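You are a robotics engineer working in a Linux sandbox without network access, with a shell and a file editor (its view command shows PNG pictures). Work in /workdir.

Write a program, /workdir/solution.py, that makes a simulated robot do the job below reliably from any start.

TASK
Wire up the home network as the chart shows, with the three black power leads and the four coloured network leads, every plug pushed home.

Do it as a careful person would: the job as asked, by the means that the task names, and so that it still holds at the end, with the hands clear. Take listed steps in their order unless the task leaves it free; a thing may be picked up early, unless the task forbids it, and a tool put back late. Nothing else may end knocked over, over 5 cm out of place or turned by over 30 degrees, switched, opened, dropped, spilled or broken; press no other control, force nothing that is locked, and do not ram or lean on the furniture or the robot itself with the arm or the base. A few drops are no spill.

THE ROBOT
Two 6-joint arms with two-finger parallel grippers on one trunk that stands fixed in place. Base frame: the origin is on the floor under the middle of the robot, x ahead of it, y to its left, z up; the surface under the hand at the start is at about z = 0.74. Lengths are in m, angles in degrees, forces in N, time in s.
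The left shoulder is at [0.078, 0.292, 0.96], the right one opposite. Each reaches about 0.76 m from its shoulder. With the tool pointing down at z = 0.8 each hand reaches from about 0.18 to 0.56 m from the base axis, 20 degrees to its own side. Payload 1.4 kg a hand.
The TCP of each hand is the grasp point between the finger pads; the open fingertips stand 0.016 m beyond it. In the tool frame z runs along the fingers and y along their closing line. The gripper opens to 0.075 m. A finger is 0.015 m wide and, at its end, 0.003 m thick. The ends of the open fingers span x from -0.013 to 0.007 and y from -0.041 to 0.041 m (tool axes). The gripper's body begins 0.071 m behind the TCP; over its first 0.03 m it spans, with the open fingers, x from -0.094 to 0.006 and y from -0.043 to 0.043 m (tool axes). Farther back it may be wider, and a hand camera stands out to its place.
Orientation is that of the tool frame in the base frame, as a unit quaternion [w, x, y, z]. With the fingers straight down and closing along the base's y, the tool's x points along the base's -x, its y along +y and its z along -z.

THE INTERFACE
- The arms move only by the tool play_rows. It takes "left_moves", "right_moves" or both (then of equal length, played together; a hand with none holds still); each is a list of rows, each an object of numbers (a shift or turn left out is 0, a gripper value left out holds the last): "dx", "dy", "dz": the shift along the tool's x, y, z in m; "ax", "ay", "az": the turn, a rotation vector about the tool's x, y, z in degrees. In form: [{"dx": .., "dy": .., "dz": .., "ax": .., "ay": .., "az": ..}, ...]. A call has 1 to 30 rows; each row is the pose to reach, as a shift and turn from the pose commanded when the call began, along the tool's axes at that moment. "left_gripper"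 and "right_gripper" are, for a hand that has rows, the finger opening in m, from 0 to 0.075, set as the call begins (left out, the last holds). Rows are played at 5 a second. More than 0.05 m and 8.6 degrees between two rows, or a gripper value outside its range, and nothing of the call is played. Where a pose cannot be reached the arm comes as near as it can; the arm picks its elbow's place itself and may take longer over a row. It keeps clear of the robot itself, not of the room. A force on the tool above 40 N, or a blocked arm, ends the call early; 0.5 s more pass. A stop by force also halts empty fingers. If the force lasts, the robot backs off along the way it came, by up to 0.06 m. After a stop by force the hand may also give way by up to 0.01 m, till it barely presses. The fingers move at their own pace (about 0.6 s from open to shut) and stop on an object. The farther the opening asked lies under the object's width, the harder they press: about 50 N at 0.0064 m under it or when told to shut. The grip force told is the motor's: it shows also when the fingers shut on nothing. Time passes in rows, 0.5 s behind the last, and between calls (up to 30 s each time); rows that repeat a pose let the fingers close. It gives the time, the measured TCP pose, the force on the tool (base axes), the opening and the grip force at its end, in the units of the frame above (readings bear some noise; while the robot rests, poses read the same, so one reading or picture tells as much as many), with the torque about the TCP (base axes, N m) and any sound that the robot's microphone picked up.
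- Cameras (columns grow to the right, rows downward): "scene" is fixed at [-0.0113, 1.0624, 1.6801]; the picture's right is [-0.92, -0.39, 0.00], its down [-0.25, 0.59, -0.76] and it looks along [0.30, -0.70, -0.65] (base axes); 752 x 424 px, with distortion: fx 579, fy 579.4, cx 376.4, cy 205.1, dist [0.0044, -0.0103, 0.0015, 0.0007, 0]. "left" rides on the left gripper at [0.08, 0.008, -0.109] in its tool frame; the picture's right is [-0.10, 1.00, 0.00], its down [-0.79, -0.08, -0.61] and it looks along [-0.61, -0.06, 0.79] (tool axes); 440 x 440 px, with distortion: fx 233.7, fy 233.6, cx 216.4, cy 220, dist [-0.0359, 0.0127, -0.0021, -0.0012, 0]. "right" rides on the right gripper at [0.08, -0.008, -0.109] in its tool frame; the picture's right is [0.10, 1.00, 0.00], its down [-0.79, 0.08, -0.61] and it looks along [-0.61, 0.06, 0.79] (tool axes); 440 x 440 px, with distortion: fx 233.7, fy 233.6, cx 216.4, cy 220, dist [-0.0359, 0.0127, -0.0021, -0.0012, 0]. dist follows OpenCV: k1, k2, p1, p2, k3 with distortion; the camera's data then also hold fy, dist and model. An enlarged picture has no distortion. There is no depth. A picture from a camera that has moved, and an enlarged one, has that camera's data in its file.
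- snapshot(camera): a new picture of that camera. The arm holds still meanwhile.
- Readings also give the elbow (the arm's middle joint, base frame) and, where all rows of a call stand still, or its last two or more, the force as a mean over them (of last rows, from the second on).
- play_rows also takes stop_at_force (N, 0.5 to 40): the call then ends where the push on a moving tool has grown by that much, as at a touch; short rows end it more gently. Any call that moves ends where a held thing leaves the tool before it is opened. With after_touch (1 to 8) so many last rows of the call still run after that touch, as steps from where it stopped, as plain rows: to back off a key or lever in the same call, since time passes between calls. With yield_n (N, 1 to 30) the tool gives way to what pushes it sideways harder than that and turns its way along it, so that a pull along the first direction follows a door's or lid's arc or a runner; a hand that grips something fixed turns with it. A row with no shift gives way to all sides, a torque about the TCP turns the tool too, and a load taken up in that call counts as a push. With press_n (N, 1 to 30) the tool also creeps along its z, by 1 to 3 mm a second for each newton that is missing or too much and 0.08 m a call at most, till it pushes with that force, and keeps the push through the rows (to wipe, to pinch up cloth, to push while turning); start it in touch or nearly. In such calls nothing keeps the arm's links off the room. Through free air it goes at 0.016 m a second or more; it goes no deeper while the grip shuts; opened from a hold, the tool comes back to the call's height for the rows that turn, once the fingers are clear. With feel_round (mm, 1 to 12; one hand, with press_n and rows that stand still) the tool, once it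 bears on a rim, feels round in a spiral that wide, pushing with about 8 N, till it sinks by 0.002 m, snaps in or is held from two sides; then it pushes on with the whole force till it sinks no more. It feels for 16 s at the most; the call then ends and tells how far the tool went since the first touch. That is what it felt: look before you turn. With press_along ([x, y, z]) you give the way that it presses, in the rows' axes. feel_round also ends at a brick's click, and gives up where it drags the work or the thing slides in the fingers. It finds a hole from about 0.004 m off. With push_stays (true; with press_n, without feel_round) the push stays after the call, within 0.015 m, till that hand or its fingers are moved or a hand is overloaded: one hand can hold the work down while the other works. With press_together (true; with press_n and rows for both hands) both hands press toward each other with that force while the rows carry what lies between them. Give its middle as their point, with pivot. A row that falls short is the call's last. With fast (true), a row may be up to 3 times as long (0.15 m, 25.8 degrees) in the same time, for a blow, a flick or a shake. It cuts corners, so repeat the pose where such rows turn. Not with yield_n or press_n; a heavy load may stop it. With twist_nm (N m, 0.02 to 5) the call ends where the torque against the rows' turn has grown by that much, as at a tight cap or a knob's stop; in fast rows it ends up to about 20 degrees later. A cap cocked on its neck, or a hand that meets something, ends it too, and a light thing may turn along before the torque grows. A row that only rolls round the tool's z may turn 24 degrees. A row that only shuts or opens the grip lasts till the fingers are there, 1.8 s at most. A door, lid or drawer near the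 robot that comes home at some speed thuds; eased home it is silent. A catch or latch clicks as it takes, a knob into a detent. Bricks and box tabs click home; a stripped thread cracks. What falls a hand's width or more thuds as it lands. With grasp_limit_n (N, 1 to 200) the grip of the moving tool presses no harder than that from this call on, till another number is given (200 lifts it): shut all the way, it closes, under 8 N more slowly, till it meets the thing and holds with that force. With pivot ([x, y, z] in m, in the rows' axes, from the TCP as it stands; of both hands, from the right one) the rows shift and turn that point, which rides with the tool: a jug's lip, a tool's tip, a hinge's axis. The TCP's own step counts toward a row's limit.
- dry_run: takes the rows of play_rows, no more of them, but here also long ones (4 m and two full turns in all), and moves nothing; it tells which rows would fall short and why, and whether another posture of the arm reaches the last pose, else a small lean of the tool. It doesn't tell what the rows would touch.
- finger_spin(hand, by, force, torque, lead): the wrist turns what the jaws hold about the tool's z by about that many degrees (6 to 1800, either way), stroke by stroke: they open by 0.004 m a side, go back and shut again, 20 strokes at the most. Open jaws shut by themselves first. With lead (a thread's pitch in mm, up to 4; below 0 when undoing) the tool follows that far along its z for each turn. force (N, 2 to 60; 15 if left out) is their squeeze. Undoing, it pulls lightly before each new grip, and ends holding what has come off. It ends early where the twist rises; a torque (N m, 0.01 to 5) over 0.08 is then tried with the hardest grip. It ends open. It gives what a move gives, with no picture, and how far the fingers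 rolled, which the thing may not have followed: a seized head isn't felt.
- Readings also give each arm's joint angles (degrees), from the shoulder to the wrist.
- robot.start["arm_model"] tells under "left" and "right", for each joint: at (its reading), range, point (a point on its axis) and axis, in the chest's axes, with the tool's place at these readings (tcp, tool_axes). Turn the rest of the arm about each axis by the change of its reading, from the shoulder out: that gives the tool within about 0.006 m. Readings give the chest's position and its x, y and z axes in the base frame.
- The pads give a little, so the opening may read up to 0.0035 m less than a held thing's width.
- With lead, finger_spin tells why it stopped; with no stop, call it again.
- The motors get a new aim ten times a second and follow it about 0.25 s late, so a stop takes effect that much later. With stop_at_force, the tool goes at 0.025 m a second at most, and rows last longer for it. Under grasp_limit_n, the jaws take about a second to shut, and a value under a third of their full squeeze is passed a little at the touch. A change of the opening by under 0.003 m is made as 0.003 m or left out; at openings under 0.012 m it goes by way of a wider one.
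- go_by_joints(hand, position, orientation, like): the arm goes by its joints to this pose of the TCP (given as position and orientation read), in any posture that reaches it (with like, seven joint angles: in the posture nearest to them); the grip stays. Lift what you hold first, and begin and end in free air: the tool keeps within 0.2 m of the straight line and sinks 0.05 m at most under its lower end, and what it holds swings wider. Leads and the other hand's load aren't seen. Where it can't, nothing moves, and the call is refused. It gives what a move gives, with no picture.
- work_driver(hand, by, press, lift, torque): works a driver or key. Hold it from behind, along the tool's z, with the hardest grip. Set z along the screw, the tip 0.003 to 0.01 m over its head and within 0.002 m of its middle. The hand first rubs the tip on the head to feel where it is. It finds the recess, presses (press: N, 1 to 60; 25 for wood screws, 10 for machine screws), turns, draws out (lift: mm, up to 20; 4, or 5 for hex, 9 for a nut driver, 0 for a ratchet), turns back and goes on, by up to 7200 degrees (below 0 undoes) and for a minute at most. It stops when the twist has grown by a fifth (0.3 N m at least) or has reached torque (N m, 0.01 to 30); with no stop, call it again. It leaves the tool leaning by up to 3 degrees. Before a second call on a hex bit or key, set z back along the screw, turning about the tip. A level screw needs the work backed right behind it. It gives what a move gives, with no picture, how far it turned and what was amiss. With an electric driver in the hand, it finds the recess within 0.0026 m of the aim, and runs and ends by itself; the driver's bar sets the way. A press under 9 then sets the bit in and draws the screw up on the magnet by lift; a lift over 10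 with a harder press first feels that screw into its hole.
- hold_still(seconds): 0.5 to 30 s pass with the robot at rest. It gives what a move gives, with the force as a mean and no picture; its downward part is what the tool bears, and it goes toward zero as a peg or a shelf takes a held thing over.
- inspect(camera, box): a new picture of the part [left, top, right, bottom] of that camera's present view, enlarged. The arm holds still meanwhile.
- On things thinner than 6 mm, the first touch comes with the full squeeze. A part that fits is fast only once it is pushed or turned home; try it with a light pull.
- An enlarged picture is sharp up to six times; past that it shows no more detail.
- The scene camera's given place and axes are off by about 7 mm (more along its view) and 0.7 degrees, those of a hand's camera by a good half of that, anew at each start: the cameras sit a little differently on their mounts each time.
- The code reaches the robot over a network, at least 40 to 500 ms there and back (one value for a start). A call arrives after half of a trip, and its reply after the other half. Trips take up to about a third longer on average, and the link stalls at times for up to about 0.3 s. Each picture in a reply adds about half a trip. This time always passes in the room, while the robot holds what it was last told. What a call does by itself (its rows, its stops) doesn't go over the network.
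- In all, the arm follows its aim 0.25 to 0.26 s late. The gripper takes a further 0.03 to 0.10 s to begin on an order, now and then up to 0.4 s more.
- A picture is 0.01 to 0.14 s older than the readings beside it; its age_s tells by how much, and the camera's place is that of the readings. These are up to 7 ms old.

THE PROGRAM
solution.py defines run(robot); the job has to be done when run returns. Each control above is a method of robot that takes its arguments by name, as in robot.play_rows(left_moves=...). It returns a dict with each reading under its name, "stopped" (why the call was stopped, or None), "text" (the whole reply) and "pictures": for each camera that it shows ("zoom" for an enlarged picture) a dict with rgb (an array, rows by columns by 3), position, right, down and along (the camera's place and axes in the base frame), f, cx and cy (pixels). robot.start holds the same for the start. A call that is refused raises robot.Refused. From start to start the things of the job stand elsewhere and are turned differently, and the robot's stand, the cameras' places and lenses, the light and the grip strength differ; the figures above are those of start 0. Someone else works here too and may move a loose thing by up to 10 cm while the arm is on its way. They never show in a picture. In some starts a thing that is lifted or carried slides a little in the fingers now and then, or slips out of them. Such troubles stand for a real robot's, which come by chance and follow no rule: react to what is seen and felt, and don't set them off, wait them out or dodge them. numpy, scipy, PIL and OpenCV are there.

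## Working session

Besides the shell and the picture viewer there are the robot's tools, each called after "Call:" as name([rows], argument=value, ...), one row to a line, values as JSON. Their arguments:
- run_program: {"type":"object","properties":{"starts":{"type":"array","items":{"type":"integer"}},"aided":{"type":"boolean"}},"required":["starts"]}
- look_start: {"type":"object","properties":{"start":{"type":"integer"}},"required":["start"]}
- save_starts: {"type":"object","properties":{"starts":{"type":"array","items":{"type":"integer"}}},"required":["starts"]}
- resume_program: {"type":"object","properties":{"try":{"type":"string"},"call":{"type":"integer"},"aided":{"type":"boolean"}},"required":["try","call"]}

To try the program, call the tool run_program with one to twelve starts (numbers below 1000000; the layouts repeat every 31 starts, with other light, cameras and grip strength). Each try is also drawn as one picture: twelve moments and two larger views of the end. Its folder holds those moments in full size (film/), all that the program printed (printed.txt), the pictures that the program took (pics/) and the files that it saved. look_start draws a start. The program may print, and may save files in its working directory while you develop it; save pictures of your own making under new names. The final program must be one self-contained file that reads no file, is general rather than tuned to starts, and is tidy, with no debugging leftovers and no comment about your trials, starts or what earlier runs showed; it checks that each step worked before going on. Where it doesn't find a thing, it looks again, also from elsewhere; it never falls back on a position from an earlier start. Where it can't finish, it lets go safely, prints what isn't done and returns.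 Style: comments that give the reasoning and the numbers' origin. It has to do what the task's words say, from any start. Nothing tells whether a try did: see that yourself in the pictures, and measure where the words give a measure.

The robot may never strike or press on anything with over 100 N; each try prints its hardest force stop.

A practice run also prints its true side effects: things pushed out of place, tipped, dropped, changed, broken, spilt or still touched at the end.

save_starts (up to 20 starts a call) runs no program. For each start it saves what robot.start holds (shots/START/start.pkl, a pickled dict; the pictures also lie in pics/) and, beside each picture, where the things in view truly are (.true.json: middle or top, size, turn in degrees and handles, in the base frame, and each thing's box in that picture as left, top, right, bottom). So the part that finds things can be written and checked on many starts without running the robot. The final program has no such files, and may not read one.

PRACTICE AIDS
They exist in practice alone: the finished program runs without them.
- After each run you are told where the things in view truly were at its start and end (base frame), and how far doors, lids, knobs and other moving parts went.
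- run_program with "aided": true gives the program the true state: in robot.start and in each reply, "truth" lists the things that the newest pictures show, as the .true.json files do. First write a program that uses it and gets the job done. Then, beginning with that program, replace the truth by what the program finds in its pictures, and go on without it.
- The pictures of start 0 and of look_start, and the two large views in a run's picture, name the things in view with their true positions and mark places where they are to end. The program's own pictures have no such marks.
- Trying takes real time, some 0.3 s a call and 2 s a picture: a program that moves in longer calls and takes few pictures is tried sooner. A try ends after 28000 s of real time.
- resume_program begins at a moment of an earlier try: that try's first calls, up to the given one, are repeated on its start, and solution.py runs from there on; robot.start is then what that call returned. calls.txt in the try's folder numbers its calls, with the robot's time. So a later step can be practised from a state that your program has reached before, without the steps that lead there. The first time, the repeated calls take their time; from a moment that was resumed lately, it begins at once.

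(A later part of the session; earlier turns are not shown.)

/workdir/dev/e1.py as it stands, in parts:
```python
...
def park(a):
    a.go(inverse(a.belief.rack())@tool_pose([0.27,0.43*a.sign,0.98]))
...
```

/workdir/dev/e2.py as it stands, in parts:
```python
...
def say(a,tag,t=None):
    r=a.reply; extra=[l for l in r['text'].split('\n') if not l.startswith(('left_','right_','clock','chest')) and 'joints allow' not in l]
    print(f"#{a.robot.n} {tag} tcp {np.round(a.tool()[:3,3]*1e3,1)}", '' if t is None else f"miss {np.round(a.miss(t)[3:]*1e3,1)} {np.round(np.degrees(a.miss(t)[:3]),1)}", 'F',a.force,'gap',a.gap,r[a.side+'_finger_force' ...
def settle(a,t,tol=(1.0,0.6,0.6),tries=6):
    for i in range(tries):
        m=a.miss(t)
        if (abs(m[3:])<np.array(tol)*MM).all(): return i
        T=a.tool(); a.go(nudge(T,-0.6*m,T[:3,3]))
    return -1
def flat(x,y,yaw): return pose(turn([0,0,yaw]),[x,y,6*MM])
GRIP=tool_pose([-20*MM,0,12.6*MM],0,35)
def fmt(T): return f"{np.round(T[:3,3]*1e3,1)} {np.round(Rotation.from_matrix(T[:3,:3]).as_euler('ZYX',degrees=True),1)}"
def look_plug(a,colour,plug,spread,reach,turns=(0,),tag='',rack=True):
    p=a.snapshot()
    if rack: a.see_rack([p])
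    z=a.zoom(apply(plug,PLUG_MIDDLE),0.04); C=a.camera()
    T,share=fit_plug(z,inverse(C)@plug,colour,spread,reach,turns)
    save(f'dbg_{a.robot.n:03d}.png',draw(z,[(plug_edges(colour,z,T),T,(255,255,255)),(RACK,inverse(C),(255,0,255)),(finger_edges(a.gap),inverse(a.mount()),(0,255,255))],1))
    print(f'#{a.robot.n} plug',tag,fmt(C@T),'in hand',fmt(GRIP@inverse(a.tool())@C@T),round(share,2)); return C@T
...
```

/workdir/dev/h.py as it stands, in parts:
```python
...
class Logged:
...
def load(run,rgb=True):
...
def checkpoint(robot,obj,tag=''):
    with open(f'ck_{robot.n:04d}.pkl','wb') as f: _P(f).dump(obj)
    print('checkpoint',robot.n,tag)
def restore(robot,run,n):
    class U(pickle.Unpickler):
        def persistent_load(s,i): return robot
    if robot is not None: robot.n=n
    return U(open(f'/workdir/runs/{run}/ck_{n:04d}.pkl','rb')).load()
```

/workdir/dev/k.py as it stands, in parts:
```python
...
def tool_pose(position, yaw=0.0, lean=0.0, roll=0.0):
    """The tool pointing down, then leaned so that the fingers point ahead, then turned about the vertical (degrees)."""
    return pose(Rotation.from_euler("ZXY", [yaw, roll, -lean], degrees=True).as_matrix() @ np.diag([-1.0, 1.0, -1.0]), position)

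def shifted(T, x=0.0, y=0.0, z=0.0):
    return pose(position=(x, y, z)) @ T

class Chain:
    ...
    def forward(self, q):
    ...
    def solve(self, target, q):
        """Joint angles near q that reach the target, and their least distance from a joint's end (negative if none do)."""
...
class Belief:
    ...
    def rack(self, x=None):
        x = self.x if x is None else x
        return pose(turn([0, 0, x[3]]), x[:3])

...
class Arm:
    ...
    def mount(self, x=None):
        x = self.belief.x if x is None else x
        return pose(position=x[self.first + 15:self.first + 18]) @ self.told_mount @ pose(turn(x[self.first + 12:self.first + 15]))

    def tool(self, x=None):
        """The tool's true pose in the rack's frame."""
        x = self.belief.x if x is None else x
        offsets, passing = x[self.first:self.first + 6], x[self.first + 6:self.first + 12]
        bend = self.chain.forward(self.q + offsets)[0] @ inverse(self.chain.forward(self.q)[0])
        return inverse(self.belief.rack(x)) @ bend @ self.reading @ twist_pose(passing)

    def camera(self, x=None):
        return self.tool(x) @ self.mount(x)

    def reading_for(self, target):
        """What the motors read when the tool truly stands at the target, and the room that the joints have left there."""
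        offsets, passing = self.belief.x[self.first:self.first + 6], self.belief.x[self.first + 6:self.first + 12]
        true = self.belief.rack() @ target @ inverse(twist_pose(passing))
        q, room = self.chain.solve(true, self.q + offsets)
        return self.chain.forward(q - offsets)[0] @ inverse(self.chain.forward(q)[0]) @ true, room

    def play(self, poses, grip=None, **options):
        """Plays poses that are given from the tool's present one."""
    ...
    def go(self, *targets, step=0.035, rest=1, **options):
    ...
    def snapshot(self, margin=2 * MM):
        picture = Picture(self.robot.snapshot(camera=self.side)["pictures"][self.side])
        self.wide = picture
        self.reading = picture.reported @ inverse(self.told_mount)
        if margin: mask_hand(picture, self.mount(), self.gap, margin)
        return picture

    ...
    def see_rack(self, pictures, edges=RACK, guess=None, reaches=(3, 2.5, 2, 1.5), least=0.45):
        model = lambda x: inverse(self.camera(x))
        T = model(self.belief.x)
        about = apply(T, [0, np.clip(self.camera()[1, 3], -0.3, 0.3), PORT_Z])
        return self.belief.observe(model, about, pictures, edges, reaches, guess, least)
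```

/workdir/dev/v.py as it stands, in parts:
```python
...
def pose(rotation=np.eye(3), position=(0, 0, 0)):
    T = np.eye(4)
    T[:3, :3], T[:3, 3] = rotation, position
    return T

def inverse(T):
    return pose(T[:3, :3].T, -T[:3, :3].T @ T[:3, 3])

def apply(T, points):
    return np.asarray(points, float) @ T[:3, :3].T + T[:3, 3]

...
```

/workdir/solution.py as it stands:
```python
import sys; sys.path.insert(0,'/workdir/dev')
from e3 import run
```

View /workdir/tmp/a.png

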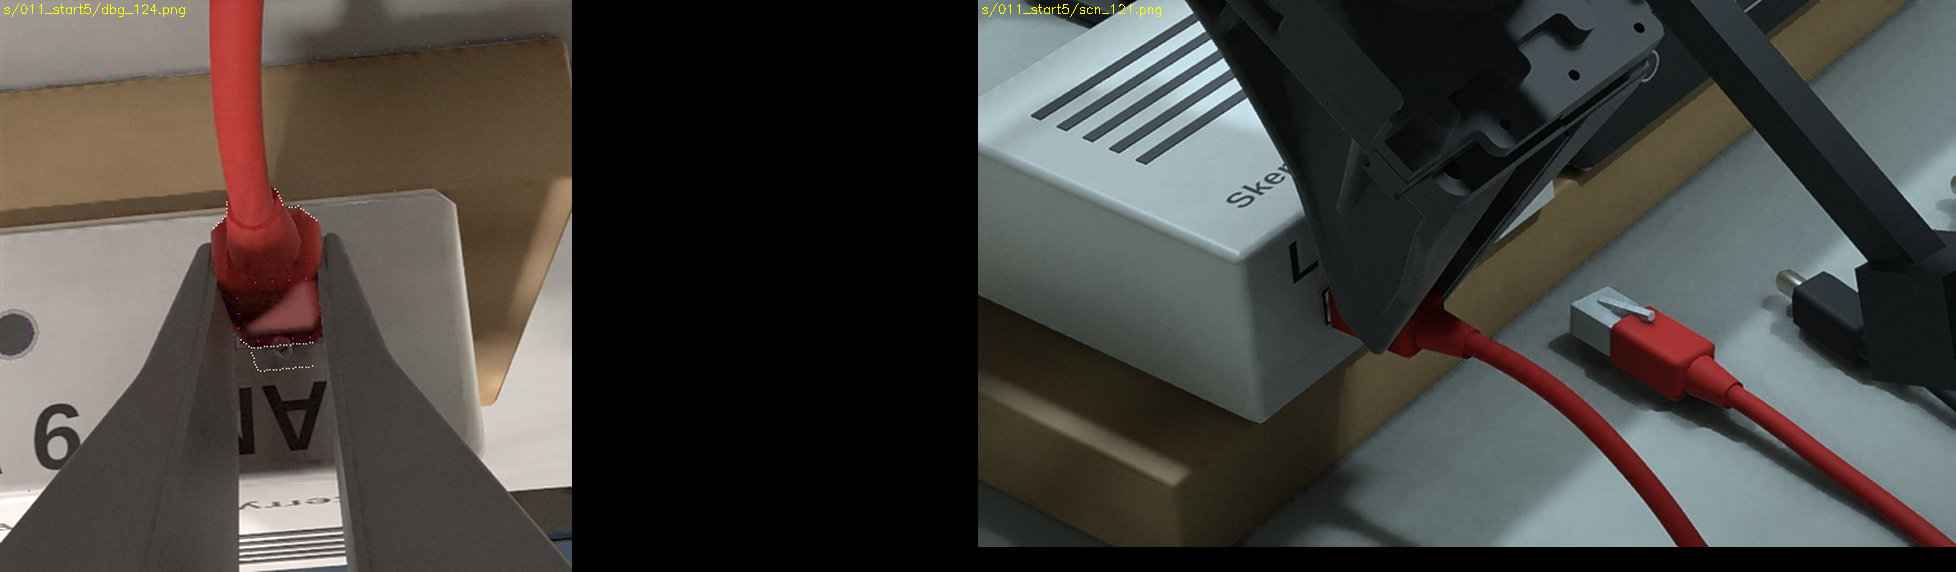

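```bash
cd /workdir; cat > dev/e3.py <<'E'
from e2 import *
import json
def fwd(a,d): return pose(position=a.tool()[:3,:3].T@np.array(d)*MM)
def run(robot):
    robot=Logged(robot); B,arms,held=restore(robot,'009_start5',93); a,b=arms; K.DEBUG=False
    port=pose(position=[0,PORTS['modem LAN'],PORT_Z])
    def where(tag):
        r=a.reply; extra=[l for l in r['text'].split('\n') if not l.startswith(('left_','right_','clock','chest')) and 'joints allow' not in l]
        print(f'#{robot.n}',tag,fmt(inverse(port)@a.tool()@held),a.force,r['stopped'],extra)
    for mode,dy,dz in(('p',0,0),('f',0,0),('p',1.5,0),('p',0,1.5),('p',0,-1.5),('f',2,2)):
        t=shifted(port,-0.013,dy*MM,dz*MM)@inverse(held); settle(a,t); where(f'== {mode} {dy} {dz}')
        along=[float(x) for x in a.tool()[0,:3]]
        for n in ((8,16,24) if mode=='p' else (20,)):
            r=a.play([np.eye(4)]*8,press_n=n,press_along=along,**({'feel_round':3} if mode=='f' else {})); where(f'press {n}')
            if 'snap' in r['text']: break
        for i in range(22):
            x=(a.tool()@held)[0,3]
            a.go(shifted(port,x-0.008)@inverse(held),rest=1)
            if 'heard' in a.reply['text']: where('out')
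            if x<-0.012: break
        held=inverse(a.tool())@look_plug(a,'red',a.tool()@held,[0.02,0.15,0.02,2*MM,1*MM,2*MM],3*MM)
E
```

```text
(no output)
```

Call:
resume_program(try="009_start5", call=93)

```text
start 5: the program ran to its end; ended at 249 s after 89 calls; force stops 1, the hardest at 41 N; side effects: nw red a is still touched; picture: runs/012_start5/film.png
truly, at the start (base frame, m): network lead middle [0.324, 0.278, 0.743]; network plug middle [0.426, 0.309, 0.746], turned -86.0 degrees; network plug middle [0.43, 0.256, 0.746], turned -87.0 degrees; power lead middle [0.336, 0.2, 0.743]; power plug middle [0.443, 0.203, 0.746], turned -104.0 degrees; power plug middle [0.43, 0.15, 0.746], turned -104.0 degrees; power lead middle [0.32, 0.099, 0.743]; power plug middle [0.426, 0.099, 0.746], turned -105.0 degrees; power plug middle [0.413, 0.046, 0.746], turned -105.0 degrees; network lead middle [0.285, -0.019, 0.743]; network plug middle [0.389, 0.01, 0.746], turned -89.0 degrees; network plug middle [0.389, -0.044, 0.746], turned -89.0 degrees; power lead middle [0.318, -0.117, 0.743]; power plug middle [0.423, -0.096, 0.746], turned -93.0 degrees; power plug middle [0.42, -0.15, 0.746], turned -93.0 degrees; network lead middle [0.318, -0.245, 0.743]
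truly, at the end (base frame, m): network lead middle [0.376, 0.258, 0.8]; network plug middle [0.464, 0.292, 0.779], turned -91.0 degrees; network plug middle [0.477, 0.235, 0.75], turned -98.0 degrees; power lead middle [0.336, 0.2, 0.743]; power plug middle [0.443, 0.203, 0.746], turned -104.0 degrees; power plug middle [0.43, 0.15, 0.746], turned -104.0 degrees; power lead middle [0.32, 0.099, 0.743]; power plug middle [0.426, 0.099, 0.746], turned -105.0 degrees; power plug middle [0.413, 0.046, 0.746], turned -105.0 degrees; network lead middle [0.285, -0.019, 0.743]; network plug middle [0.389, 0.01, 0.746], turned -89.0 degrees; network plug middle [0.389, -0.044, 0.746], turned -89.0 degrees; power lead middle [0.318, -0.117, 0.743]; power plug middle [0.423, -0.096, 0.746], turned -93.0 degrees; power plug middle [0.42, -0.15, 0.746], turned -93.0 degrees; network lead middle [0.318, -0.245, 0.743]
5  0.2  0. ] in hand [0.1 0.1 1.2] [-0.1 -2.7  0. ] 0.97
#123 == p 1.5 0 [-13.3   0.9   0.4] [-0.  -0.1 -0.2] [ 0.5 -0.1  0.9] None []
#124 press 8 [-9.  -0.1 -1.6] [-0.1  2.4 -0.1] [-9.6 -0.9 11.3] None []
#125 press 16 [-4.1 -0.2 -2.3] [-0.   4.8  0. ] [-14.7  -1.   21.9] None []
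#126 press 24 [-3.3  0.5 -5.1] [0.  9.6 0.1] [-22.7  -0.2  31.4] None []
#127 out [ 2.8  0.4 -3.9] [-0. -3. -0.] [-22.    0.   30.1] None ['heard: snap']
#132 out [-11.5  -0.5   3.2] [-0.1  0.4 -0.1] [1.7 0.6 0.3] None ['heard: pop']
#136 plug  [-26.1 314.   45.1] [ 0.1 -0.2 -0.1] in hand [0.1 0.  1.3] [-0.3 -3.   0.1] 1.0
#139 == p 0 1.5 [-13.9  -0.5   1.4] [ 0.1 -0.2  0.1] [-2.1  0.5  0.5] None []
#140 press 8 [-7.3 -0.2 -1.3] [0.  2.7 0.1] [-8.8  0.4  8. ] None []
#141 press 16 [-3.7 -0.4 -2.3] [0.2 5.5 0.3] [-16.9   0.4  22.2] None []
#142 press 24 [-3.  -0.5 -4.6] [ 0.  10.1  0.4] [-23.2  -0.9  31.7] None []
#143 out [ 0.8  1.1 -2.4] [0.1 2.2 0.3] [-3.4 -0.8  8.7] stopped in row 3 (left hand): the force on the tool passed its limit at 41 N (the readings are from after the stop); the commanded pose is now the measured one ['heard: snap', 'stops so far: 1, the hardest at 41 N', 'stopped in row 3 (left hand): the force on the tool passed its limit at 41 N (the readings are from after the stop); the commanded pose is now the measured one']
#145 out [-12.4   1.   -1.4] [0.  1.1 0. ] [ 2.4  0.6 -1.7] None ['heard: pop', 'stops so far: 1, the hardest at 41 N']
#148 plug  [-29.  313.6  41.1] [-0.2  1.8  0.4] in hand [ 0.3 -0.   1.4] [-0.3 -3.3  0.3] 0.97
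#152 == p 0 -1.5 [-13.3   0.1  -1.2] [ 0.2 -0.1 -0. ] [1.  0.3 1.1] None ['stops so far: 1, the hardest at 41 N']
#153 press 8 [-11.1   0.   -5.9] [-0.2  2.4  0.1] [-5.4  0.1  1.3] None ['stops so far: 1, the hardest at 41 N']
#154 press 16 [ -9.7  -0.2 -14.8] [-0.2  8.8  0.2] [-12.2   0.    5. ] None ['stops so far: 1, the hardest at 41 N']
#155 press 24 [ -8.8  -0.5 -20. ] [-0.7 16.1  0.4] [-25.    0.4  13.2] None ['stops so far: 1, the hardest at 41 N']
#167 plug  [-24.4 313.7  41.2] [ 1.4 -0.9 -0.3] in hand [ 1.1  1.  -2.6] [ 1.2 -4.4 -0.2] 0.42
#169 == f 2 2 [-13.5   1.8   2.7] [ 0.5 -0.3 -0.1] [-2.   0.5  0.8] None ['stops so far: 1, the hardest at 41 N']
#170 press 20 [3.1 2.5 0.9] [ 0.1 11.3 -1.6] [-13.9  -2.2  -3.4] None ['the left tool went since the first touch: [0.0012, 0.0008, 0.0087]', 'stops so far: 1, the hardest at 41 N']
#182 plug  [-23.2 314.1  41.9] [ 0.   2.8 -1.1] in hand [ 3.4  0.8 -4.8] [ 1.2 -2.2 -1.1] 0.4
```

```bash
cd /workdir; cat $(ls -d runs/* | tail -1)/printed.txt
```

```text
#99 == p 0 0 [-13.5  -0.2  -0.7] [ 0.1 -0.1  0.1] [ 0.2  0.3 -0.1] None []
#100 press 8 [-6.4  1.1 -1.6] [0.2 1.8 0.2] [-9.1  0.   9. ] None []
#101 press 16 [-1.1  1.6 -2.1] [0.3 3.2 0.4] [-16.5  -0.7  20. ] None []
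#102 press 24 [ 4.9  1.3 -4.6] [0.3 6.2 0.7] [-23.6   0.2  29.7] None ['heard: snap']
#106 out [-7.3 -0.9  0.8] [-0.2  0.7 -0.2] [ 1.   0.1 -5.6] None ['heard: pop']
#111 plug  [-24.1 312.6  46.7] [ 0.5 -3.6  0.5] in hand [0.4 0.1 1.1] [ 0.1 -2.8 -0. ] 0.96
#114 == f 0 0 [-13.6   0.5   0.2] [ 0.1 -0.3 -0.1] [-1.7  0.1  0. ] None []
#115 press 20 [-4.6  0.7  1.5] [ 0.4 13.1  0.7] [1.2 0.8 3.5] stopped in row 8 (left hand): it sank and bears again, or is held from two sides; the commanded pose is now the measured one ['the left tool went since the first touch: [0.0081, 0.0002, 0.0062]', 'stopped in row 8 (left hand): it sank and bears again, or is held from two sides; the commanded pose is now the measured one']
#120 plug  [-24.7 312.3  46.2] [-0.5  0.2  0. ] in hand [0.1 0.1 1.2] [-0.1 -2.7  0. ] 0.97
#123 == p 1.5 0 [-13.3   0.9   0.4] [-0.  -0.1 -0.2] [ 0.5 -0.1  0.9] None []
#124 press 8 [-9.  -0.1 -1.6] [-0.1  2.4 -0.1] [-9.6 -0.9 11.3] None []
#125 press 16 [-4.1 -0.2 -2.3] [-0.   4.8  0. ] [-14.7  -1.   21.9] None []
#126 press 24 [-3.3  0.5 -5.1] [0.  9.6 0.1] [-22.7  -0.2  31.4] None []
#127 out [ 2.8  0.4 -3.9] [-0. -3. -0.] [-22.    0.   30.1] None ['heard: snap']
#132 out [-11.5  -0.5   3.2] [-0.1  0.4 -0.1] [1.7 0.6 0.3] None ['heard: pop']
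#136 plug  [-26.1 314.   45.1] [ 0.1 -0.2 -0.1] in hand [0.1 0.  1.3] [-0.3 -3.   0.1] 1.0
#139 == p 0 1.5 [-13.9  -0.5   1.4] [ 0.1 -0.2  0.1] [-2.1  0.5  0.5] None []
#140 press 8 [-7.3 -0.2 -1.3] [0.  2.7 0.1] [-8.8  0.4  8. ] None []
#141 press 16 [-3.7 -0.4 -2.3] [0.2 5.5 0.3] [-16.9   0.4  22.2] None []
#142 press 24 [-3.  -0.5 -4.6] [ 0.  10.1  0.4] [-23.2  -0.9  31.7] None []
#143 out [ 0.8  1.1 -2.4] [0.1 2.2 0.3] [-3.4 -0.8  8.7] stopped in row 3 (left hand): the force on the tool passed its limit at 41 N (the readings are from after the stop); the commanded pose is now the measured one ['heard: snap', 'stops so far: 1, the hardest at 41 N', 'stopped in row 3 (left hand): the force on the tool passed its limit at 41 N (the readings are from after the stop); the commanded pose is now the measured one']
#145 out [-12.4   1.   -1.4] [0.  1.1 0. ] [ 2.4  0.6 -1.7] None ['heard: pop', 'stops so far: 1, the hardest at 41 N']
#148 plug  [-29.  313.6  41.1] [-0.2  1.8  0.4] in hand [ 0.3 -0.   1.4] [-0.3 -3.3  0.3] 0.97
#152 == p 0 -1.5 [-13.3   0.1  -1.2] [ 0.2 -0.1 -0. ] [1.  0.3 1.1] None ['stops so far: 1, the hardest at 41 N']
#153 press 8 [-11.1   0.   -5.9] [-0.2  2.4  0.1] [-5.4  0.1  1.3] None ['stops so far: 1, the hardest at 41 N']
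#154 press 16 [ -9.7  -0.2 -14.8] [-0.2  8.8  0.2] [-12.2   0.    5. ] None ['stops so far: 1, the hardest at 41 N']
#155 press 24 [ -8.8  -0.5 -20. ] [-0.7 16.1  0.4] [-25.    0.4  13.2] None ['stops so far: 1, the hardest at 41 N']
#167 plug  [-24.4 313.7  41.2] [ 1.4 -0.9 -0.3] in hand [ 1.1  1.  -2.6] [ 1.2 -4.4 -0.2] 0.42
#169 == f 2 2 [-13.5   1.8   2.7] [ 0.5 -0.3 -0.1] [-2.   0.5  0.8] None ['stops so far: 1, the hardest at 41 N']
#170 press 20 [3.1 2.5 0.9] [ 0.1 11.3 -1.6] [-13.9  -2.2  -3.4] None ['the left tool went since the first touch: [0.0012, 0.0008, 0.0087]', 'stops so far: 1, the hardest at 41 N']
#182 plug  [-23.2 314.1  41.9] [ 0.   2.8 -1.1] in hand [ 3.4  0.8 -4.8] [ 1.2 -2.2 -1.1] 0.4
```

```bash
cd /workdir; cat > dev/e3.py <<'E'
from e2 import *
import json
STIFF=np.array([350,350,350,20,20,20.])
def loaded(a,target,point,force):
    """pose to command, from the present one"""
    goal=a.reading_for(target)[0]; q,_=a.chain.solve(goal@inverse(a.reading)@a.chain.forward(a.q)[0],a.q); T,J=a.chain.forward(q)
    R=a.belief.rack()[:3,:3]; f=R@force; lever=T[:3,:3]@point
    dq=J.T@np.r_[np.cross(lever,f),f]/STIFF
    return goal@inverse(T)@a.chain.forward(q+dq)[0]
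def run(robot):
    robot=Logged(robot); B,arms,held=restore(robot,'009_start5',93); a,b=arms; K.DEBUG=False
    port=pose(position=[0,PORTS['modem LAN'],PORT_Z])
    def where(tag):
        r=a.reply; extra=[l for l in r['text'].split('\n') if not l.startswith(('left_','right_','clock','chest','stops')) and 'joints allow' not in l]
        print(f'#{robot.n}',tag,fmt(inverse(port)@a.tool()@held),a.force,r['stopped'],extra)
    for dy,dz in((0,0),(1.5,0),(0,1.5),(0,-1.5),(-1.5,0)):
        t=shifted(port,-0.015,dy*MM,dz*MM)@inverse(held); settle(a,t); where(f'== {dy} {dz}')
        cmd=a.reading_for(a.tool())[0]
        for x,f in((-8,0),(-5,4),(-2,8),(1,12),(3,16),(5,20),(6,24)):
            new=loaded(a,shifted(port,x*MM,dy*MM,dz*MM)@inverse(held),held[:3,3],np.array([f,0,0.]))
            a.play([inverse(cmd)@new]*3); cmd=new; where(f'{x} {f}')
            if 'snap' in a.reply['text']: break
        rows=[inverse(cmd)@loaded(a,shifted(port,x*MM,dy*MM,dz*MM)@inverse(held),held[:3,3],np.array([f,0,0.])) for x,f in((2,f*.6),(1,f*.3),(0,0),(0,0),(0,0))]
        a.play(rows); where('relax')
        for i in range(22):
            x=(a.tool()@held)[0,3]
            a.go(shifted(port,x-0.008,0,-1*MM)@inverse(held),rest=1)
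            if x<-0.012: break
        held=inverse(a.tool())@look_plug(a,'red',a.tool()@held,[0.02,0.15,0.02,2*MM,1*MM,2*MM],3*MM)
E
```

```text
(no output)
```

Call:
resume_program(try="009_start5", call=93)

```text
start 5: the program ran to its end; ended at 220 s after 85 calls; force stops 0; side effects: nw red a is still touched; picture: runs/013_start5/film.png
truly, at the start (base frame, m): network lead middle [0.324, 0.278, 0.743]; network plug middle [0.426, 0.309, 0.746], turned -86.0 degrees; network plug middle [0.43, 0.256, 0.746], turned -87.0 degrees; power lead middle [0.336, 0.2, 0.743]; power plug middle [0.443, 0.203, 0.746], turned -104.0 degrees; power plug middle [0.43, 0.15, 0.746], turned -104.0 degrees; power lead middle [0.32, 0.099, 0.743]; power plug middle [0.426, 0.099, 0.746], turned -105.0 degrees; power plug middle [0.413, 0.046, 0.746], turned -105.0 degrees; network lead middle [0.285, -0.019, 0.743]; network plug middle [0.389, 0.01, 0.746], turned -89.0 degrees; network plug middle [0.389, -0.044, 0.746], turned -89.0 degrees; power lead middle [0.318, -0.117, 0.743]; power plug middle [0.423, -0.096, 0.746], turned -93.0 degrees; power plug middle [0.42, -0.15, 0.746], turned -93.0 degrees; network lead middle [0.318, -0.245, 0.743]
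truly, at the end (base frame, m): network lead middle [0.37, 0.267, 0.755]; network plug middle [0.472, 0.291, 0.784], turned -89.0 degrees; network plug middle [0.475, 0.235, 0.746], turned -93.0 degrees; power lead middle [0.336, 0.2, 0.743]; power plug middle [0.443, 0.203, 0.746], turned -104.0 degrees; power plug middle [0.43, 0.15, 0.746], turned -104.0 degrees; power lead middle [0.32, 0.099, 0.743]; power plug middle [0.426, 0.099, 0.746], turned -105.0 degrees; power plug middle [0.413, 0.046, 0.746], turned -105.0 degrees; network lead middle [0.285, -0.019, 0.743]; network plug middle [0.389, 0.01, 0.746], turned -89.0 degrees; network plug middle [0.389, -0.044, 0.746], turned -89.0 degrees; power lead middle [0.318, -0.117, 0.743]; power plug middle [0.423, -0.096, 0.746], turned -93.0 degrees; power plug middle [0.42, -0.15, 0.746], turned -93.0 degrees; network lead middle [0.318, -0.245, 0.743]
.3  0.9] [-0.   0.7 -0.2] [-8.9 -0.2  0.2] None []
#122 3 16 [1.3 1.3 1.1] [-0.   0.7 -0.2] [-16.6  -1.2   4.2] None []
#123 5 20 [5.9 0.2 1.8] [ 0.  -0.  -0.1] [-10.8  -0.4  -4.9] None ['heard: snap']
#124 relax [ 1.7  0.3 -0.3] [-0.1 -0.2 -0.2] [ 2.6 -0.3 -6.6] None []
#129 plug  [-25.  313.7  43.2] [0.1 1.1 0.3] in hand [ 0.4  0.1 -0.1] [ 0.1  0.8 -0.1] 0.9
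#133 == 0 1.5 [-15.2  -0.    1.1] [ 0.1 -0.1  0.2] [ 0.6  0.6 -1.7] None []
#134 -8 0 [-10.    0.8   0.9] [0.2 0.3 0.1] [-2.4  0.3 -0.6] None []
#135 -5 4 [-8.   0.9  0.8] [-0.   0.6 -0.1] [-1.3  0.1 -3.5] None []
#136 -2 8 [-4.6  0.3  1.1] [-0.2  0.9 -0.2] [-5.6 -0.8 -0.8] None []
#137 1 12 [-0.9  0.2  1.8] [-0.1  0.6 -0.2] [-10.1  -0.2  -4.1] None []
#138 3 16 [ 0.9 -0.3  2. ] [-0.1  0.8 -0.2] [-14.4   0.4  -1.5] None []
#139 5 20 [3.7 0.6 2.7] [ 0.1  0.5 -0.1] [-10.9   0.3  -5.4] None []
#140 6 24 [7.5 0.8 3.7] [ 0.1  0.  -0.2] [-16.8  -0.9  -7.7] None ['heard: snap']
#141 relax [2.3 1.2 0.2] [-0.1 -0.1 -0.1] [ 5.3 -0.2 -4.2] None []
#146 plug  [-25.6 312.9  42.1] [-0.1  0.9 -0. ] in hand [ 0.6  0.1 -0.2] [ 0.1  0.8 -0.2] 0.91
#149 == 0 -1.5 [-15.4   0.1  -1.8] [-0.  -0.1 -0.1] [-2.6 -0.9  1.3] None []
#150 -8 0 [-9.3 -0.1 -1. ] [0.3 0.4 0.3] [-2.9  1.7  1.5] None []
#151 -5 4 [-6.4  0.4 -0.6] [0.3 0.4 0.3] [-6.7  0.5  1.3] None []
#152 -2 8 [-3.9  0.6  0.5] [0.3 0.4 0.3] [-6.8 -0.7 -2.9] None []
#153 1 12 [-0.1  1.   0.5] [0.2 0.4 0.4] [-13.    0.4   1.4] None []
#154 3 16 [1.2 1.9 1.2] [0.3 0.9 0.4] [-15.5   0.    0.6] None []
#155 5 20 [6.3 1.2 2. ] [0.3 0.1 0.5] [-15.3   0.2  -3.7] None ['heard: snap']
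#156 relax [ 2.   0.8 -0.4] [ 0.1 -0.5  0.4] [ 5.5 -0.4 -4.1] None []
#161 plug  [-24.7 312.4  42.3] [-0.1  1.1  0.3] in hand [ 0.5  0.1 -0.2] [0.  0.9 0.1] 0.84
#165 == -1.5 0 [-15.5  -1.5   0. ] [ 0.1 -0.  -0.2] [-1.6 -0.6  1.5] None []
#166 -8 0 [-11.   -1.8  -0.7] [0.  0.6 0. ] [-3.8  0.9  0.4] None []
#167 -5 4 [-10.   -0.4  -0.3] [ 0.1  1.1 -0. ] [-7.6 -0.6  0.6] None []
#168 -2 8 [-8.9 -0.6 -0.7] [-0.1  1.7  0.1] [-10.2   0.5   2.5] None []
#169 1 12 [-7.8 -0.9 -2.4] [-0.3  2.6  0. ] [-15.8  -0.1   7. ] None []
#170 3 16 [-6.9 -1.  -2.6] [-0.2  2.9  0.1] [-19.7  -0.1   4.2] None []
#171 5 20 [-6.1 -0.7 -2.7] [-0.3  3.   0. ] [-19.4  -0.4   6. ] None []
#172 6 24 [-5.3 -1.2 -2.5] [-0.3  3.   0. ] [-23.6   0.2   2.7] None []
#173 relax [-10.6  -2.   -5.3] [-0.1  3.   0.1] [-0.8  0.4 -0.9] None []
#178 plug  [-22.4 312.5  43.8] [-0.3  0.1  0. ] in hand [ 0.7  0.  -0.2] [-0.1  0.9  0.2] 0.87
```

```bash
cd /workdir; head -26 $(ls -d runs/* | tail -1)/printed.txt
```

```text
#99 == 0 0 [-15.1  -0.4   0.6] [-0.2 -0.1  0.1] [0.4 0.  0.5] None []
#100 -8 0 [-8.   0.  -0.5] [-0.2  0.   0.1] [-2.3  0.3  1.4] None []
#101 -5 4 [-5.   1.2 -0.6] [0.1 0.3 0.1] [-4.4 -0.4  3. ] None []
#102 -2 8 [-0.3  0.6  0.2] [-0.  -0.1  0.2] [-10.6   0.2   2.5] None []
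#103 1 12 [1.6 1.2 0.6] [0.2 0.3 0.1] [-11.4   0.1   4. ] None []
#104 3 16 [3.1 1.3 1.1] [0.1 0.3 0. ] [-17.6  -0.1   3.5] None []
#105 5 20 [8.  0.8 2.1] [-0.   0.1  0.2] [-16.    0.   -2.2] None ['heard: snap']
#106 relax [3.7 1.1 0.2] [-0.2 -0.5 -0.1] [ 6.7 -0.1 -6.9] None []
#111 plug  [-25.7 313.7  42.6] [0.5 0.3 0.2] in hand [ 0.9  0.1 -0.2] [ 0.1  0.5 -0.4] 0.88
#117 == 1.5 0 [-15.    1.5  -0.3] [-0.1  0.  -0.1] [-0.7 -0.2  0.1] None []
#118 -8 0 [-10.5   0.9   0.2] [-0.1  0.2 -0.1] [-2.2 -0.1  0.2] None []
#119 -5 4 [-7.8  0.3 -0.1] [-0.2  0.6 -0.2] [-5.8  0.1 -0.8] None []
#120 -2 8 [-3.7  0.7  0.5] [-0.1  0.4 -0.1] [-4.5  0.5 -2.2] None []
#121 1 12 [-0.8  1.3  0.9] [-0.   0.7 -0.2] [-8.9 -0.2  0.2] None []
#122 3 16 [1.3 1.3 1.1] [-0.   0.7 -0.2] [-16.6  -1.2   4.2] None []
#123 5 20 [5.9 0.2 1.8] [ 0.  -0.  -0.1] [-10.8  -0.4  -4.9] None ['heard: snap']
#124 relax [ 1.7  0.3 -0.3] [-0.1 -0.2 -0.2] [ 2.6 -0.3 -6.6] None []
#129 plug  [-25.  313.7  43.2] [0.1 1.1 0.3] in hand [ 0.4  0.1 -0.1] [ 0.1  0.8 -0.1] 0.9
#133 == 0 1.5 [-15.2  -0.    1.1] [ 0.1 -0.1  0.2] [ 0.6  0.6 -1.7] None []
#134 -8 0 [-10.    0.8   0.9] [0.2 0.3 0.1] [-2.4  0.3 -0.6] None []
#135 -5 4 [-8.   0.9  0.8] [-0.   0.6 -0.1] [-1.3  0.1 -3.5] None []
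#136 -2 8 [-4.6  0.3  1.1] [-0.2  0.9 -0.2] [-5.6 -0.8 -0.8] None []
#137 1 12 [-0.9  0.2  1.8] [-0.1  0.6 -0.2] [-10.1  -0.2  -4.1] None []
#138 3 16 [ 0.9 -0.3  2. ] [-0.1  0.8 -0.2] [-14.4   0.4  -1.5] None []
#139 5 20 [3.7 0.6 2.7] [ 0.1  0.5 -0.1] [-10.9   0.3  -5.4] None []
#140 6 24 [7.5 0.8 3.7] [ 0.1  0.  -0.2] [-16.8  -0.9  -7.7] None ['heard: snap']
```

```bash
cd /workdir
cat > dev/e4.py <<'E'
from e2 import *
from e3 import loaded
def insert(a,colour,held,name):
    port=pose(position=[0,PORTS[name],PORT_Z]); nose=0.009 if colour=='black' else 0.013
    def where(tag):
        r=a.reply; extra=[l for l in r['text'].split('\n') if not l.startswith(('left_','right_','clock','chest','stops')) and 'joints allow' not in l]
        print(f'#{a.robot.n}',tag,fmt(inverse(port)@a.tool()@held),a.force,r['stopped'],extra)
    now=a.tool()@held; back=min(now[0,3],-0.06)
    a.go(pose(now[:3,:3],[back,now[1,3],0.06])@inverse(held),shifted(port,-0.06,0,0.015)@inverse(held),shifted(port,-0.03)@inverse(held))
    for attempt in range(4):
        t=shifted(port,-nose-0.004)@inverse(held); a.go(t)
        held=inverse(a.tool())@look_plug(a,colour,a.tool()@held,[0.02,0.1,0.02,2*MM,1*MM,2*MM],3*MM)
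        t=shifted(port,-nose-0.002)@inverse(held); settle(a,t); where('==')
        cmd=a.reading_for(a.tool())[0]
        for x,f in((-nose/MM+5,0),(-nose/MM*.4,4),(-1,8),(1,12),(3,16),(5,20),(6,24)):
            new=loaded(a,shifted(port,x*MM)@inverse(held),held[:3,3],np.array([f,0,0.]))
            a.play([inverse(cmd)@new]*3); cmd=new; where(f'{x:.0f} {f}')
            snapped='heard' in a.reply['text']
            if snapped or (f==12 and (a.tool()@held)[0,3]<-nose+0.007): break
        a.play([inverse(cmd)@loaded(a,shifted(port,x*MM)@inverse(held),held[:3,3],np.array([f,0,0.])) for x,f in(((2,f*.6),(2,f*.3),(2,0),(2,0),(2,0)) if snapped else ((-2,f*.6),(-6,f*.3),(-12,0),(-17,0)))]); where('relax')
        if snapped: break
    a.play([np.eye(4)]*3,grip=0.024); T=a.tool(); a.go(shifted(T,-0.005,0,0.03),shifted(T,-0.04,0,0.06)); where('away')
def pick(a,colour,plug):
    a.go(shifted(plug@GRIP,z=0.08),shifted(plug@GRIP,z=0.03),grip=0.028)
    plug=look_plug(a,colour,plug,[0.02,0.02,0.15,5*MM,5*MM,0.7*MM],8*MM,(-0.1,0,0.1))
    plug=flat(*plug[:2,3],np.arctan2(plug[1,0],plug[0,0])); t=plug@GRIP
    a.go(shifted(t,z=0.012)); a.go(t); settle(a,t,(1.5,1,0.6)); a.play([np.eye(4)]*4,grip=0); say(a,'shut',t)
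    held=inverse(a.tool())@plug; a.go(shifted(t,z=0.03))
    return inverse(a.tool())@look_plug(a,colour,a.tool()@held,[0.02,0.05,0.02,2*MM,1*MM,2*MM],3*MM)
def views(a,y):
    for dy,x,lean in((0.05,-0.07,-10),(-0.05,-0.07,-10),(0,-0.13,15)):
        a.go(tool_pose([x,y+dy,0.13],0,lean),grip=0.075); a.see_rack([a.snapshot()]); checkpoint(a.robot,(a.camera(),a.mount(),a.gap))
    a.robot.snapshot(camera='scene')
def run(robot):
    robot=Logged(robot); B,arms,held=restore(robot,'009_start5',93); a,b=arms; K.DEBUG=False
    def true(x,y,yaw):
        c=apply(inverse(B.rack()),[x,y,0.746]); yaw=np.radians(yaw+90); return flat(c[0]+0.007*np.cos(yaw),c[1]+0.007*np.sin(yaw),yaw)
    insert(a,'red',held,'modem LAN'); views(a,0.26)
    insert(a,'black',pick(a,'black',true(0.413,0.046,-105)),'backup 12V'); views(a,0.04)
    insert(a,'black',pick(a,'black',true(0.443,0.203,-104)),'router 12V'); views(a,0.17)
    a.go(tool_pose([-0.15,0,0.2],0,20)); park(a); a=b; a.go(tool_pose([-0.15,-0.1,0.2],0,20))
    insert(a,'yellow',pick(a,'yellow',true(0.389,-0.044,-89)),'switch 1'); views(a,-0.07)
    checkpoint(robot,(B,arms))
E
sed -i 's/e3/e4/' solution.py; cd dev; python3 -c "import e4"
```

```text
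(no output)
```

Call:
resume_program(try="009_start5", call=93)

```text
start 5: the program ran to its end; ended at 344 s after 184 calls; force stops 0; side effects: none; picture: runs/014_start5/film.png
truly, at the start (base frame, m): network lead middle [0.324, 0.278, 0.743]; network plug middle [0.426, 0.309, 0.746], turned -86.0 degrees; network plug middle [0.43, 0.256, 0.746], turned -87.0 degrees; power lead middle [0.336, 0.2, 0.743]; power plug middle [0.443, 0.203, 0.746], turned -104.0 degrees; power plug middle [0.43, 0.15, 0.746], turned -104.0 degrees; power lead middle [0.32, 0.099, 0.743]; power plug middle [0.426, 0.099, 0.746], turned -105.0 degrees; power plug middle [0.413, 0.046, 0.746], turned -105.0 degrees; network lead middle [0.285, -0.019, 0.743]; network plug middle [0.389, 0.01, 0.746], turned -89.0 degrees; network plug middle [0.389, -0.044, 0.746], turned -89.0 degrees; power lead middle [0.318, -0.117, 0.743]; power plug middle [0.423, -0.096, 0.746], turned -93.0 degrees; power plug middle [0.42, -0.15, 0.746], turned -93.0 degrees; network lead middle [0.318, -0.245, 0.743]
truly, at the end (base frame, m): network lead middle [0.383, 0.285, 0.757]; network plug middle [0.497, 0.292, 0.785], turned -90.0 degrees; network plug middle [0.47, 0.235, 0.747], turned -100.0 degrees; power lead middle [0.354, 0.216, 0.743]; power plug middle [0.466, 0.2, 0.746], turned -112.0 degrees; power plug middle [0.43, 0.15, 0.746], turned -105.0 degrees; power lead middle [0.441, -0.099, 0.774]; power plug middle [0.433, -0.002, 0.746], turned -11.0 degrees; power plug middle [0.493, -0.025, 0.785], turned -86.0 degrees; network lead middle [0.37, -0.125, 0.757]; network plug middle [0.399, 0.005, 0.746], turned -28.0 degrees; network plug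 middle [0.496, -0.157, 0.785], turned -89.0 degrees; power lead middle [0.318, -0.117, 0.743]; power plug middle [0.423, -0.096, 0.746], turned -93.0 degrees; power plug middle [0.42, -0.15, 0.746], turned -93.0 degrees; network lead middle [0.318, -0.245, 0.743]
] [-15.2   2.6   4.2] None []
#203 1 12 [-5.   2.  -0.3] [0.  1.2 0.7] [-19.8   1.4   7.5] None []
#204 relax [-18.2   0.1  -1.5] [-0.5  0.3  0.3] [ 3.3  0.4 -2. ] None []
#207 plug  [-13.3 209.5  45.7] [ 1.   1.7 -0.2] in hand [-2.6 -3.7 -8.1] [0.9 8.6 0. ] 0.28
#210 == [-11.5  -0.6  -0.3] [ 0.1 -0.  -0.1] [ 1.5 -1.2 -0.5] None []
#211 -4 0 [-8.9 -0.1 -2.9] [-0.2  1.   0.5] [-5.8  0.   2.9] None []
#212 -4 4 [-8.2  0.2 -2.3] [-0.2  1.1  0.6] [-9.9  1.4  5.1] None []
#213 -1 8 [-7.1  0.7 -2.3] [-0.   1.4  0.7] [-15.    0.5   9. ] None []
#214 1 12 [-6.2  0.6 -1.8] [-0.3  1.5  0.6] [-20.3  -0.2  10.1] None []
#215 relax [-17.2  -0.5  -3.4] [-0.7  0.4  0.2] [ 2.1 -0.5 -1.9] None []
#217 away [-55.   -2.5  60.9] [-0.4 -0.7 -0. ] [ 2.2 -0.7 -1.3] None []
checkpoint 219 
checkpoint 221 
checkpoint 223 
#230 plug  [-106.7  -22.6    7. ] [0.8 0.8 0.2] in hand [ -7.9  -0.3 -31.3] [-0.4  0.9  0.2] 0.75
#233 shut tcp [-126.8  -23.5   18.2] miss [-0.1 -0.6 -0.4] [ 0.2  0.1 -0.4] F [ 0.1 -1.2  1.2] gap 0.013 53.0 None []
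#236 plug  [-106.4  -23.5   34.6] [-0.5  0.7  0.4] in hand [ 0.8 -0.1  1. ] [-0.8  0.7  0.5] 0.49
#240 plug  [ -20.  -130.    47.4] [ 1.3 -0.5  1. ] in hand [ 1.4 -1.6  2.1] [-0.4  0.1  0.5] 0.35
#246 == [-15.2  -0.9  -0.2] [-0.2 -0.  -0.2] [-1.5  3.7 -0.4] None []
#247 -8 0 [-11.7  -1.5  -0.6] [-0.3  0.5 -0.3] [-5.4  3.6  0.6] None []
#248 -5 4 [-10.5  -2.   -0.4] [-0.1  1.2 -0.4] [-8.8  4.6  1.4] None []
#249 -1 8 [-9.7 -1.8 -0.5] [ 0.2  1.9 -0.4] [-13.1   3.3   4.4] None []
#250 1 12 [-8.8 -2.3 -0.7] [ 0.4  2.3 -0.2] [-16.9   4.2   4.2] None []
#251 relax [-17.4  -3.5  -0.7] [-0.2  0.5 -0.7] [-0.4  2.5 -2.3] None []
#254 plug  [ -14.6 -140.8   42.1] [-0.6  0.4 -0.3] in hand [ 2.1 -0.1  0.5] [-0.6  0.8  1.1] 0.5
#260 == [-15.  -1.  -0.] [ 0.  -0.1 -0.2] [ 0.9  2.3 -0.3] None []
#261 -8 0 [-9.7 -0.1 -0.5] [-0.1  0.5 -0.2] [-2.5  0.8 -1.2] None []
#262 -5 4 [-7.3  0.1 -0.7] [0.1 0.7 0.5] [-5.4  1.2 -1.5] None []
#263 -1 8 [-4.   0.7 -0. ] [-0.1  0.7  0.4] [-9.6 -0.4 -1.9] None []
#264 1 12 [-0.9  0.2  0.5] [0.  0.5 0.3] [-8.2  0.9 -3.3] None []
#265 3 16 [1.6 0.2 0.6] [0.1 0.5 0.2] [-13.4   1.4   0.1] None []
#266 5 20 [3.2 0.1 1.3] [0.1 0.6 0.1] [-18.8   0.3  -1.4] None []
#267 6 24 [7.7 0.2 1.8] [-0.1  0.1  0.3] [-16.2   0.7  -5. ] None ['heard: snap']
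#268 relax [ 2.2  1.6 -0.9] [0.3 0.  0.5] [ 4.4  1.  -4. ] None []
#270 away [-37.2   5.3  60. ] [0.6 0.3 1.2] [ 1.9  3.1 -3.1] None []
checkpoint 272 
checkpoint 274 
checkpoint 276 
checkpoint 277
```

```bash
cd /workdir; R=$(ls -d runs/* | tail -1); grep -v checkp $R/printed.txt | head -60; ls $R/pics | grep png | tr '\n' ' '
```

```text
#97 plug  [-16.4 311.8  45.2] [ 0.2 -0.1  0.3] in hand [ 1.2  0.  -0.3] [ 0.2  0.6 -0.4] 0.83
#100 == [-14.8  -0.3  -0.1] [0.1 0.1 0. ] [-2.3  0.2  1.1] None []
#101 -8 0 [-9.   0.  -0.1] [0.1 0.3 0. ] [-2.7 -0.8  0.4] None []
#102 -5 4 [-6.  -0.7  0.1] [-0.2  0.2 -0.1] [-6.3 -0.6 -0.4] None []
#103 -1 8 [-1.7 -0.4  0.3] [-0.2  0.1 -0.1] [-9.5 -0.5  2.2] None []
#104 1 12 [ 0.3 -0.4  0.7] [-0.3  0.5 -0.2] [-10.7  -0.3   3.5] None []
#105 3 16 [ 1.8 -0.5  1.6] [-0.2  0.5 -0.5] [-14.8  -0.5   0. ] None []
#106 5 20 [ 6.7 -0.4  2.2] [-0.2 -0.1 -0.4] [-17.6  -0.6   1.3] None ['heard: snap']
#107 relax [ 2.7 -1.  -0.4] [-0.3  0.2 -0.4] [-0.3 -0.6  1.3] None []
#109 away [-37.    0.5  59.4] [-0.3 -0.4 -0.3] [ 2.3  0.5 -0.9] None []
#119 plug  [-81.1  65.7   6.4] [-14.3   0.6   0.5] in hand [ -8.   -0.4 -31.8] [ 0.6  0.6 -0. ] 0.94
#124 shut tcp [-100.2   70.4   18.1] miss [ 0.2 -0.3 -0.5] [-0.  -0.   0.4] F [-1.   0.9  1.5] gap 0.0108 53.1 None []
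#127 plug  [-80.9  67.2  34.8] [-13.5  -1.2  -0.4] in hand [0.5 0.  0.6] [ 0.5 -1.4 -0.7] 0.97
#131 plug  [-12.6  -3.9  44.7] [-0.5  0.6 -0.3] in hand [ 2.4 -0.1 -0.1] [ 0.2 -0.7 -0.8] 0.66
#137 == [-10.   -0.6   2. ] [ 0.1 -0.2 -0.2] [ 1.9 -1.3 -1. ] None []
#138 -4 0 [-4.5  0.6  0.8] [ 0.3 -0.2 -0.4] [-3.5  1.   0.3] None []
#139 -4 4 [-3.   0.1  0.1] [ 0.1  0.1 -0.2] [-5.5  2.3 -1.6] None []
#140 -1 8 [-0.5  0.6  0.2] [ 0.2  0.3 -0.2] [-4.6 -1.6 -0.4] None []
#141 1 12 [1.6 1.  0.7] [ 0.4  0.2 -0.2] [-11.6   1.6  -1.7] None []
#142 3 16 [3.5 1.8 1.3] [ 0.4 -0.1 -0.1] [-10.7  -1.9  -0.3] None []
#143 5 20 [5.4 2.2 1.7] [ 0.3 -0.1 -0.4] [-16.9   1.1   0.2] None []
#144 6 24 [9.8 1.6 2.4] [ 0.5 -0.2 -0.5] [-18.4   3.5  -3.5] None ['heard: snap']
#145 relax [ 2.7 -2.4 -0.1] [-0.2 -0.2 -0.6] [ 1.7 -1.3  0.1] None []
#147 away [-36.3  -0.5  58.8] [-0.2  0.1 -0.1] [-0.9  1.  -0.9] None []
#157 plug  [-50.4 222.1   5.7] [-13.9   0.4  -0.1] in hand [ -9.7  -0.9 -33. ] [-0.4  0.5 -0.1] 0.8
#160 shut tcp [-69.2 226.3  19. ] miss [ 0.7 -0.6  0.4] [-0.1 -0.1 -0.3] F [-1.7  0.8  0.1] gap 0.0108 53.2 None []
#163 plug  [-52.5 221.8  32.5] [-14.   -0.8  -0.4] in hand [-0.3  0.1 -0.3] [ 0.3 -1.  -0.3] 0.97
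#167 plug  [-12.4 210.5  45.9] [-0.5  2.5 -0.2] in hand [ 0.2 -0.2 -2.8] [-0.2  1.8 -0.4] 0.23
#173 == [-11.8  -0.1  -0.9] [-0.   0.2  0. ] [ 0.4 -0.2 -1.5] None []
#174 -4 0 [-6.4 -0.  -0.2] [ 0.2  0.1 -0. ] [-0.2 -1.2 -0.4] None []
#175 -4 4 [-4.8 -0.   0. ] [ 0.1  0.2 -0.2] [-4.  -1.5 -1.5] None []
#176 -1 8 [-3.9 -0.9 -0.9] [ 0.   0.5 -0.5] [-3.7 -1.1 -2.5] None []
#177 1 12 [-1.3 -0.8 -0. ] [ 0.1  0.6 -0.4] [-5.8 -1.1 -2.7] None []
#178 3 16 [ 0.7 -0.8  0.4] [ 0.1  0.7 -0.6] [-11.8  -0.9  -4.3] None []
#179 5 20 [ 2.7 -0.7  0.7] [ 0.1  0.6 -0.6] [-16.3   0.6  -4.8] None []
#180 6 24 [ 3.8 -0.8  1.4] [ 0.1  0.5 -0.6] [-18.5   1.3  -5.9] None []
#181 relax [-17.9  -2.1   0.8] [-0.1  0.1 -0.4] [ 2.8 -0.1 -0.3] None []
#184 plug  [-13.7 209.8  42.4] [-0.1  2.4  0.4] in hand [-1.6 -3.5 -6. ] [-0.8  4.8  0. ] 0.35
#187 == [-11.    0.4  -0.6] [-0.   0.4  0.1] [ 2.2 -0.8 -1.2] None []
#188 -4 0 [-8.   0.3  0.2] [0.2 0.3 0.2] [-4.4  0.2  2.2] None []
#189 -4 4 [-7.2  0.1  1.2] [0.  0.6 0.2] [-6.5  0.8 -0.6] None []
#190 -1 8 [-6.2  1.   0.8] [-0.   1.1  0.5] [-11.7  -0.7   8.8] None []
#191 1 12 [-5.1  0.8  0.9] [-0.1  1.3  0.4] [-18.7   0.7   8.8] None []
#192 relax [-17.    0.7   0.5] [-0.4  0.1  0. ] [ 1.8 -1.  -2.1] None []
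#195 plug  [-11.7 213.4  46.4] [ 0.8  1.1 -0.2] in hand [-2.9 -3.9 -6.9] [-0.2  6.6 -0. ] 0.32
#199 == [-10.    0.3  -0.2] [ 0.1 -0.1 -0.1] [ 0.3 -0.2 -0.4] None []
#200 -4 0 [-7.6  1.  -1.3] [0.1 0.5 0.2] [-4.3  0.3  1.9] None []
#201 -4 4 [-7.   1.3 -0.7] [-0.   0.6  0.4] [-7.1  0.7  1. ] None []
#202 -1 8 [-6.1  1.5 -0.6] [-0.1  1.   0.9] [-15.2   2.6   4.2] None []
#203 1 12 [-5.   2.  -0.3] [0.  1.2 0.7] [-19.8   1.4   7.5] None []
#204 relax [-18.2   0.1  -1.5] [-0.5  0.3  0.3] [ 3.3  0.4 -2. ] None []
#207 plug  [-13.3 209.5  45.7] [ 1.   1.7 -0.2] in hand [-2.6 -3.7 -8.1] [0.9 8.6 0. ] 0.28
#210 == [-11.5  -0.6  -0.3] [ 0.1 -0.  -0.1] [ 1.5 -1.2 -0.5] None []
#211 -4 0 [-8.9 -0.1 -2.9] [-0.2  1.   0.5] [-5.8  0.   2.9] None []
#212 -4 4 [-8.2  0.2 -2.3] [-0.2  1.1  0.6] [-9.9  1.4  5.1] None []
#213 -1 8 [-7.1  0.7 -2.3] [-0.   1.4  0.7] [-15.    0.5   9. ] None []
#214 1 12 [-6.2  0.6 -1.8] [-0.3  1.5  0.6] [-20.3  -0.2  10.1] None []
#215 relax [-17.2  -0.5  -3.4] [-0.7  0.4  0.2] [ 2.1 -0.5 -1.9] None []
#217 away [-55.   -2.5  60.9] [-0.4 -0.7 -0. ] [ 2.2 -0.7 -1.3] None []
#230 plug  [-106.7  -22.6    7. ] [0.8 0.8 0.2] in hand [ -7.9  -0.3 -31.3] [-0.4  0.9  0.2] 0.75
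115_zoom.png 118_left.png 119_zoom.png 136_left.png 138_left.png 140_left.png 141_scene.png 143_left.png 144_zoom.png 152_left.png 153_zoom.png 156_left.png 157_zoom.png 178_left.png 180_left.png 182_left.png 184_scene.png 186_left.png 187_zoom.png 192_left.png 193_zoom.png 197_left.png 198_zoom.png 216_left.png 217_zoom.png 228_left.png 229_zoom.png 241_left.png 242_zoom.png 255_left.png 257_left.png 259_left.png 260_scene.png 265_right.png 266_zoom.png 272_right.png 273_zoom.png 276_right.png 277_zoom.png 291_right.png 292_zoom.png 312_right.png 314_right.png 316_right.png 317_scene.png 
```

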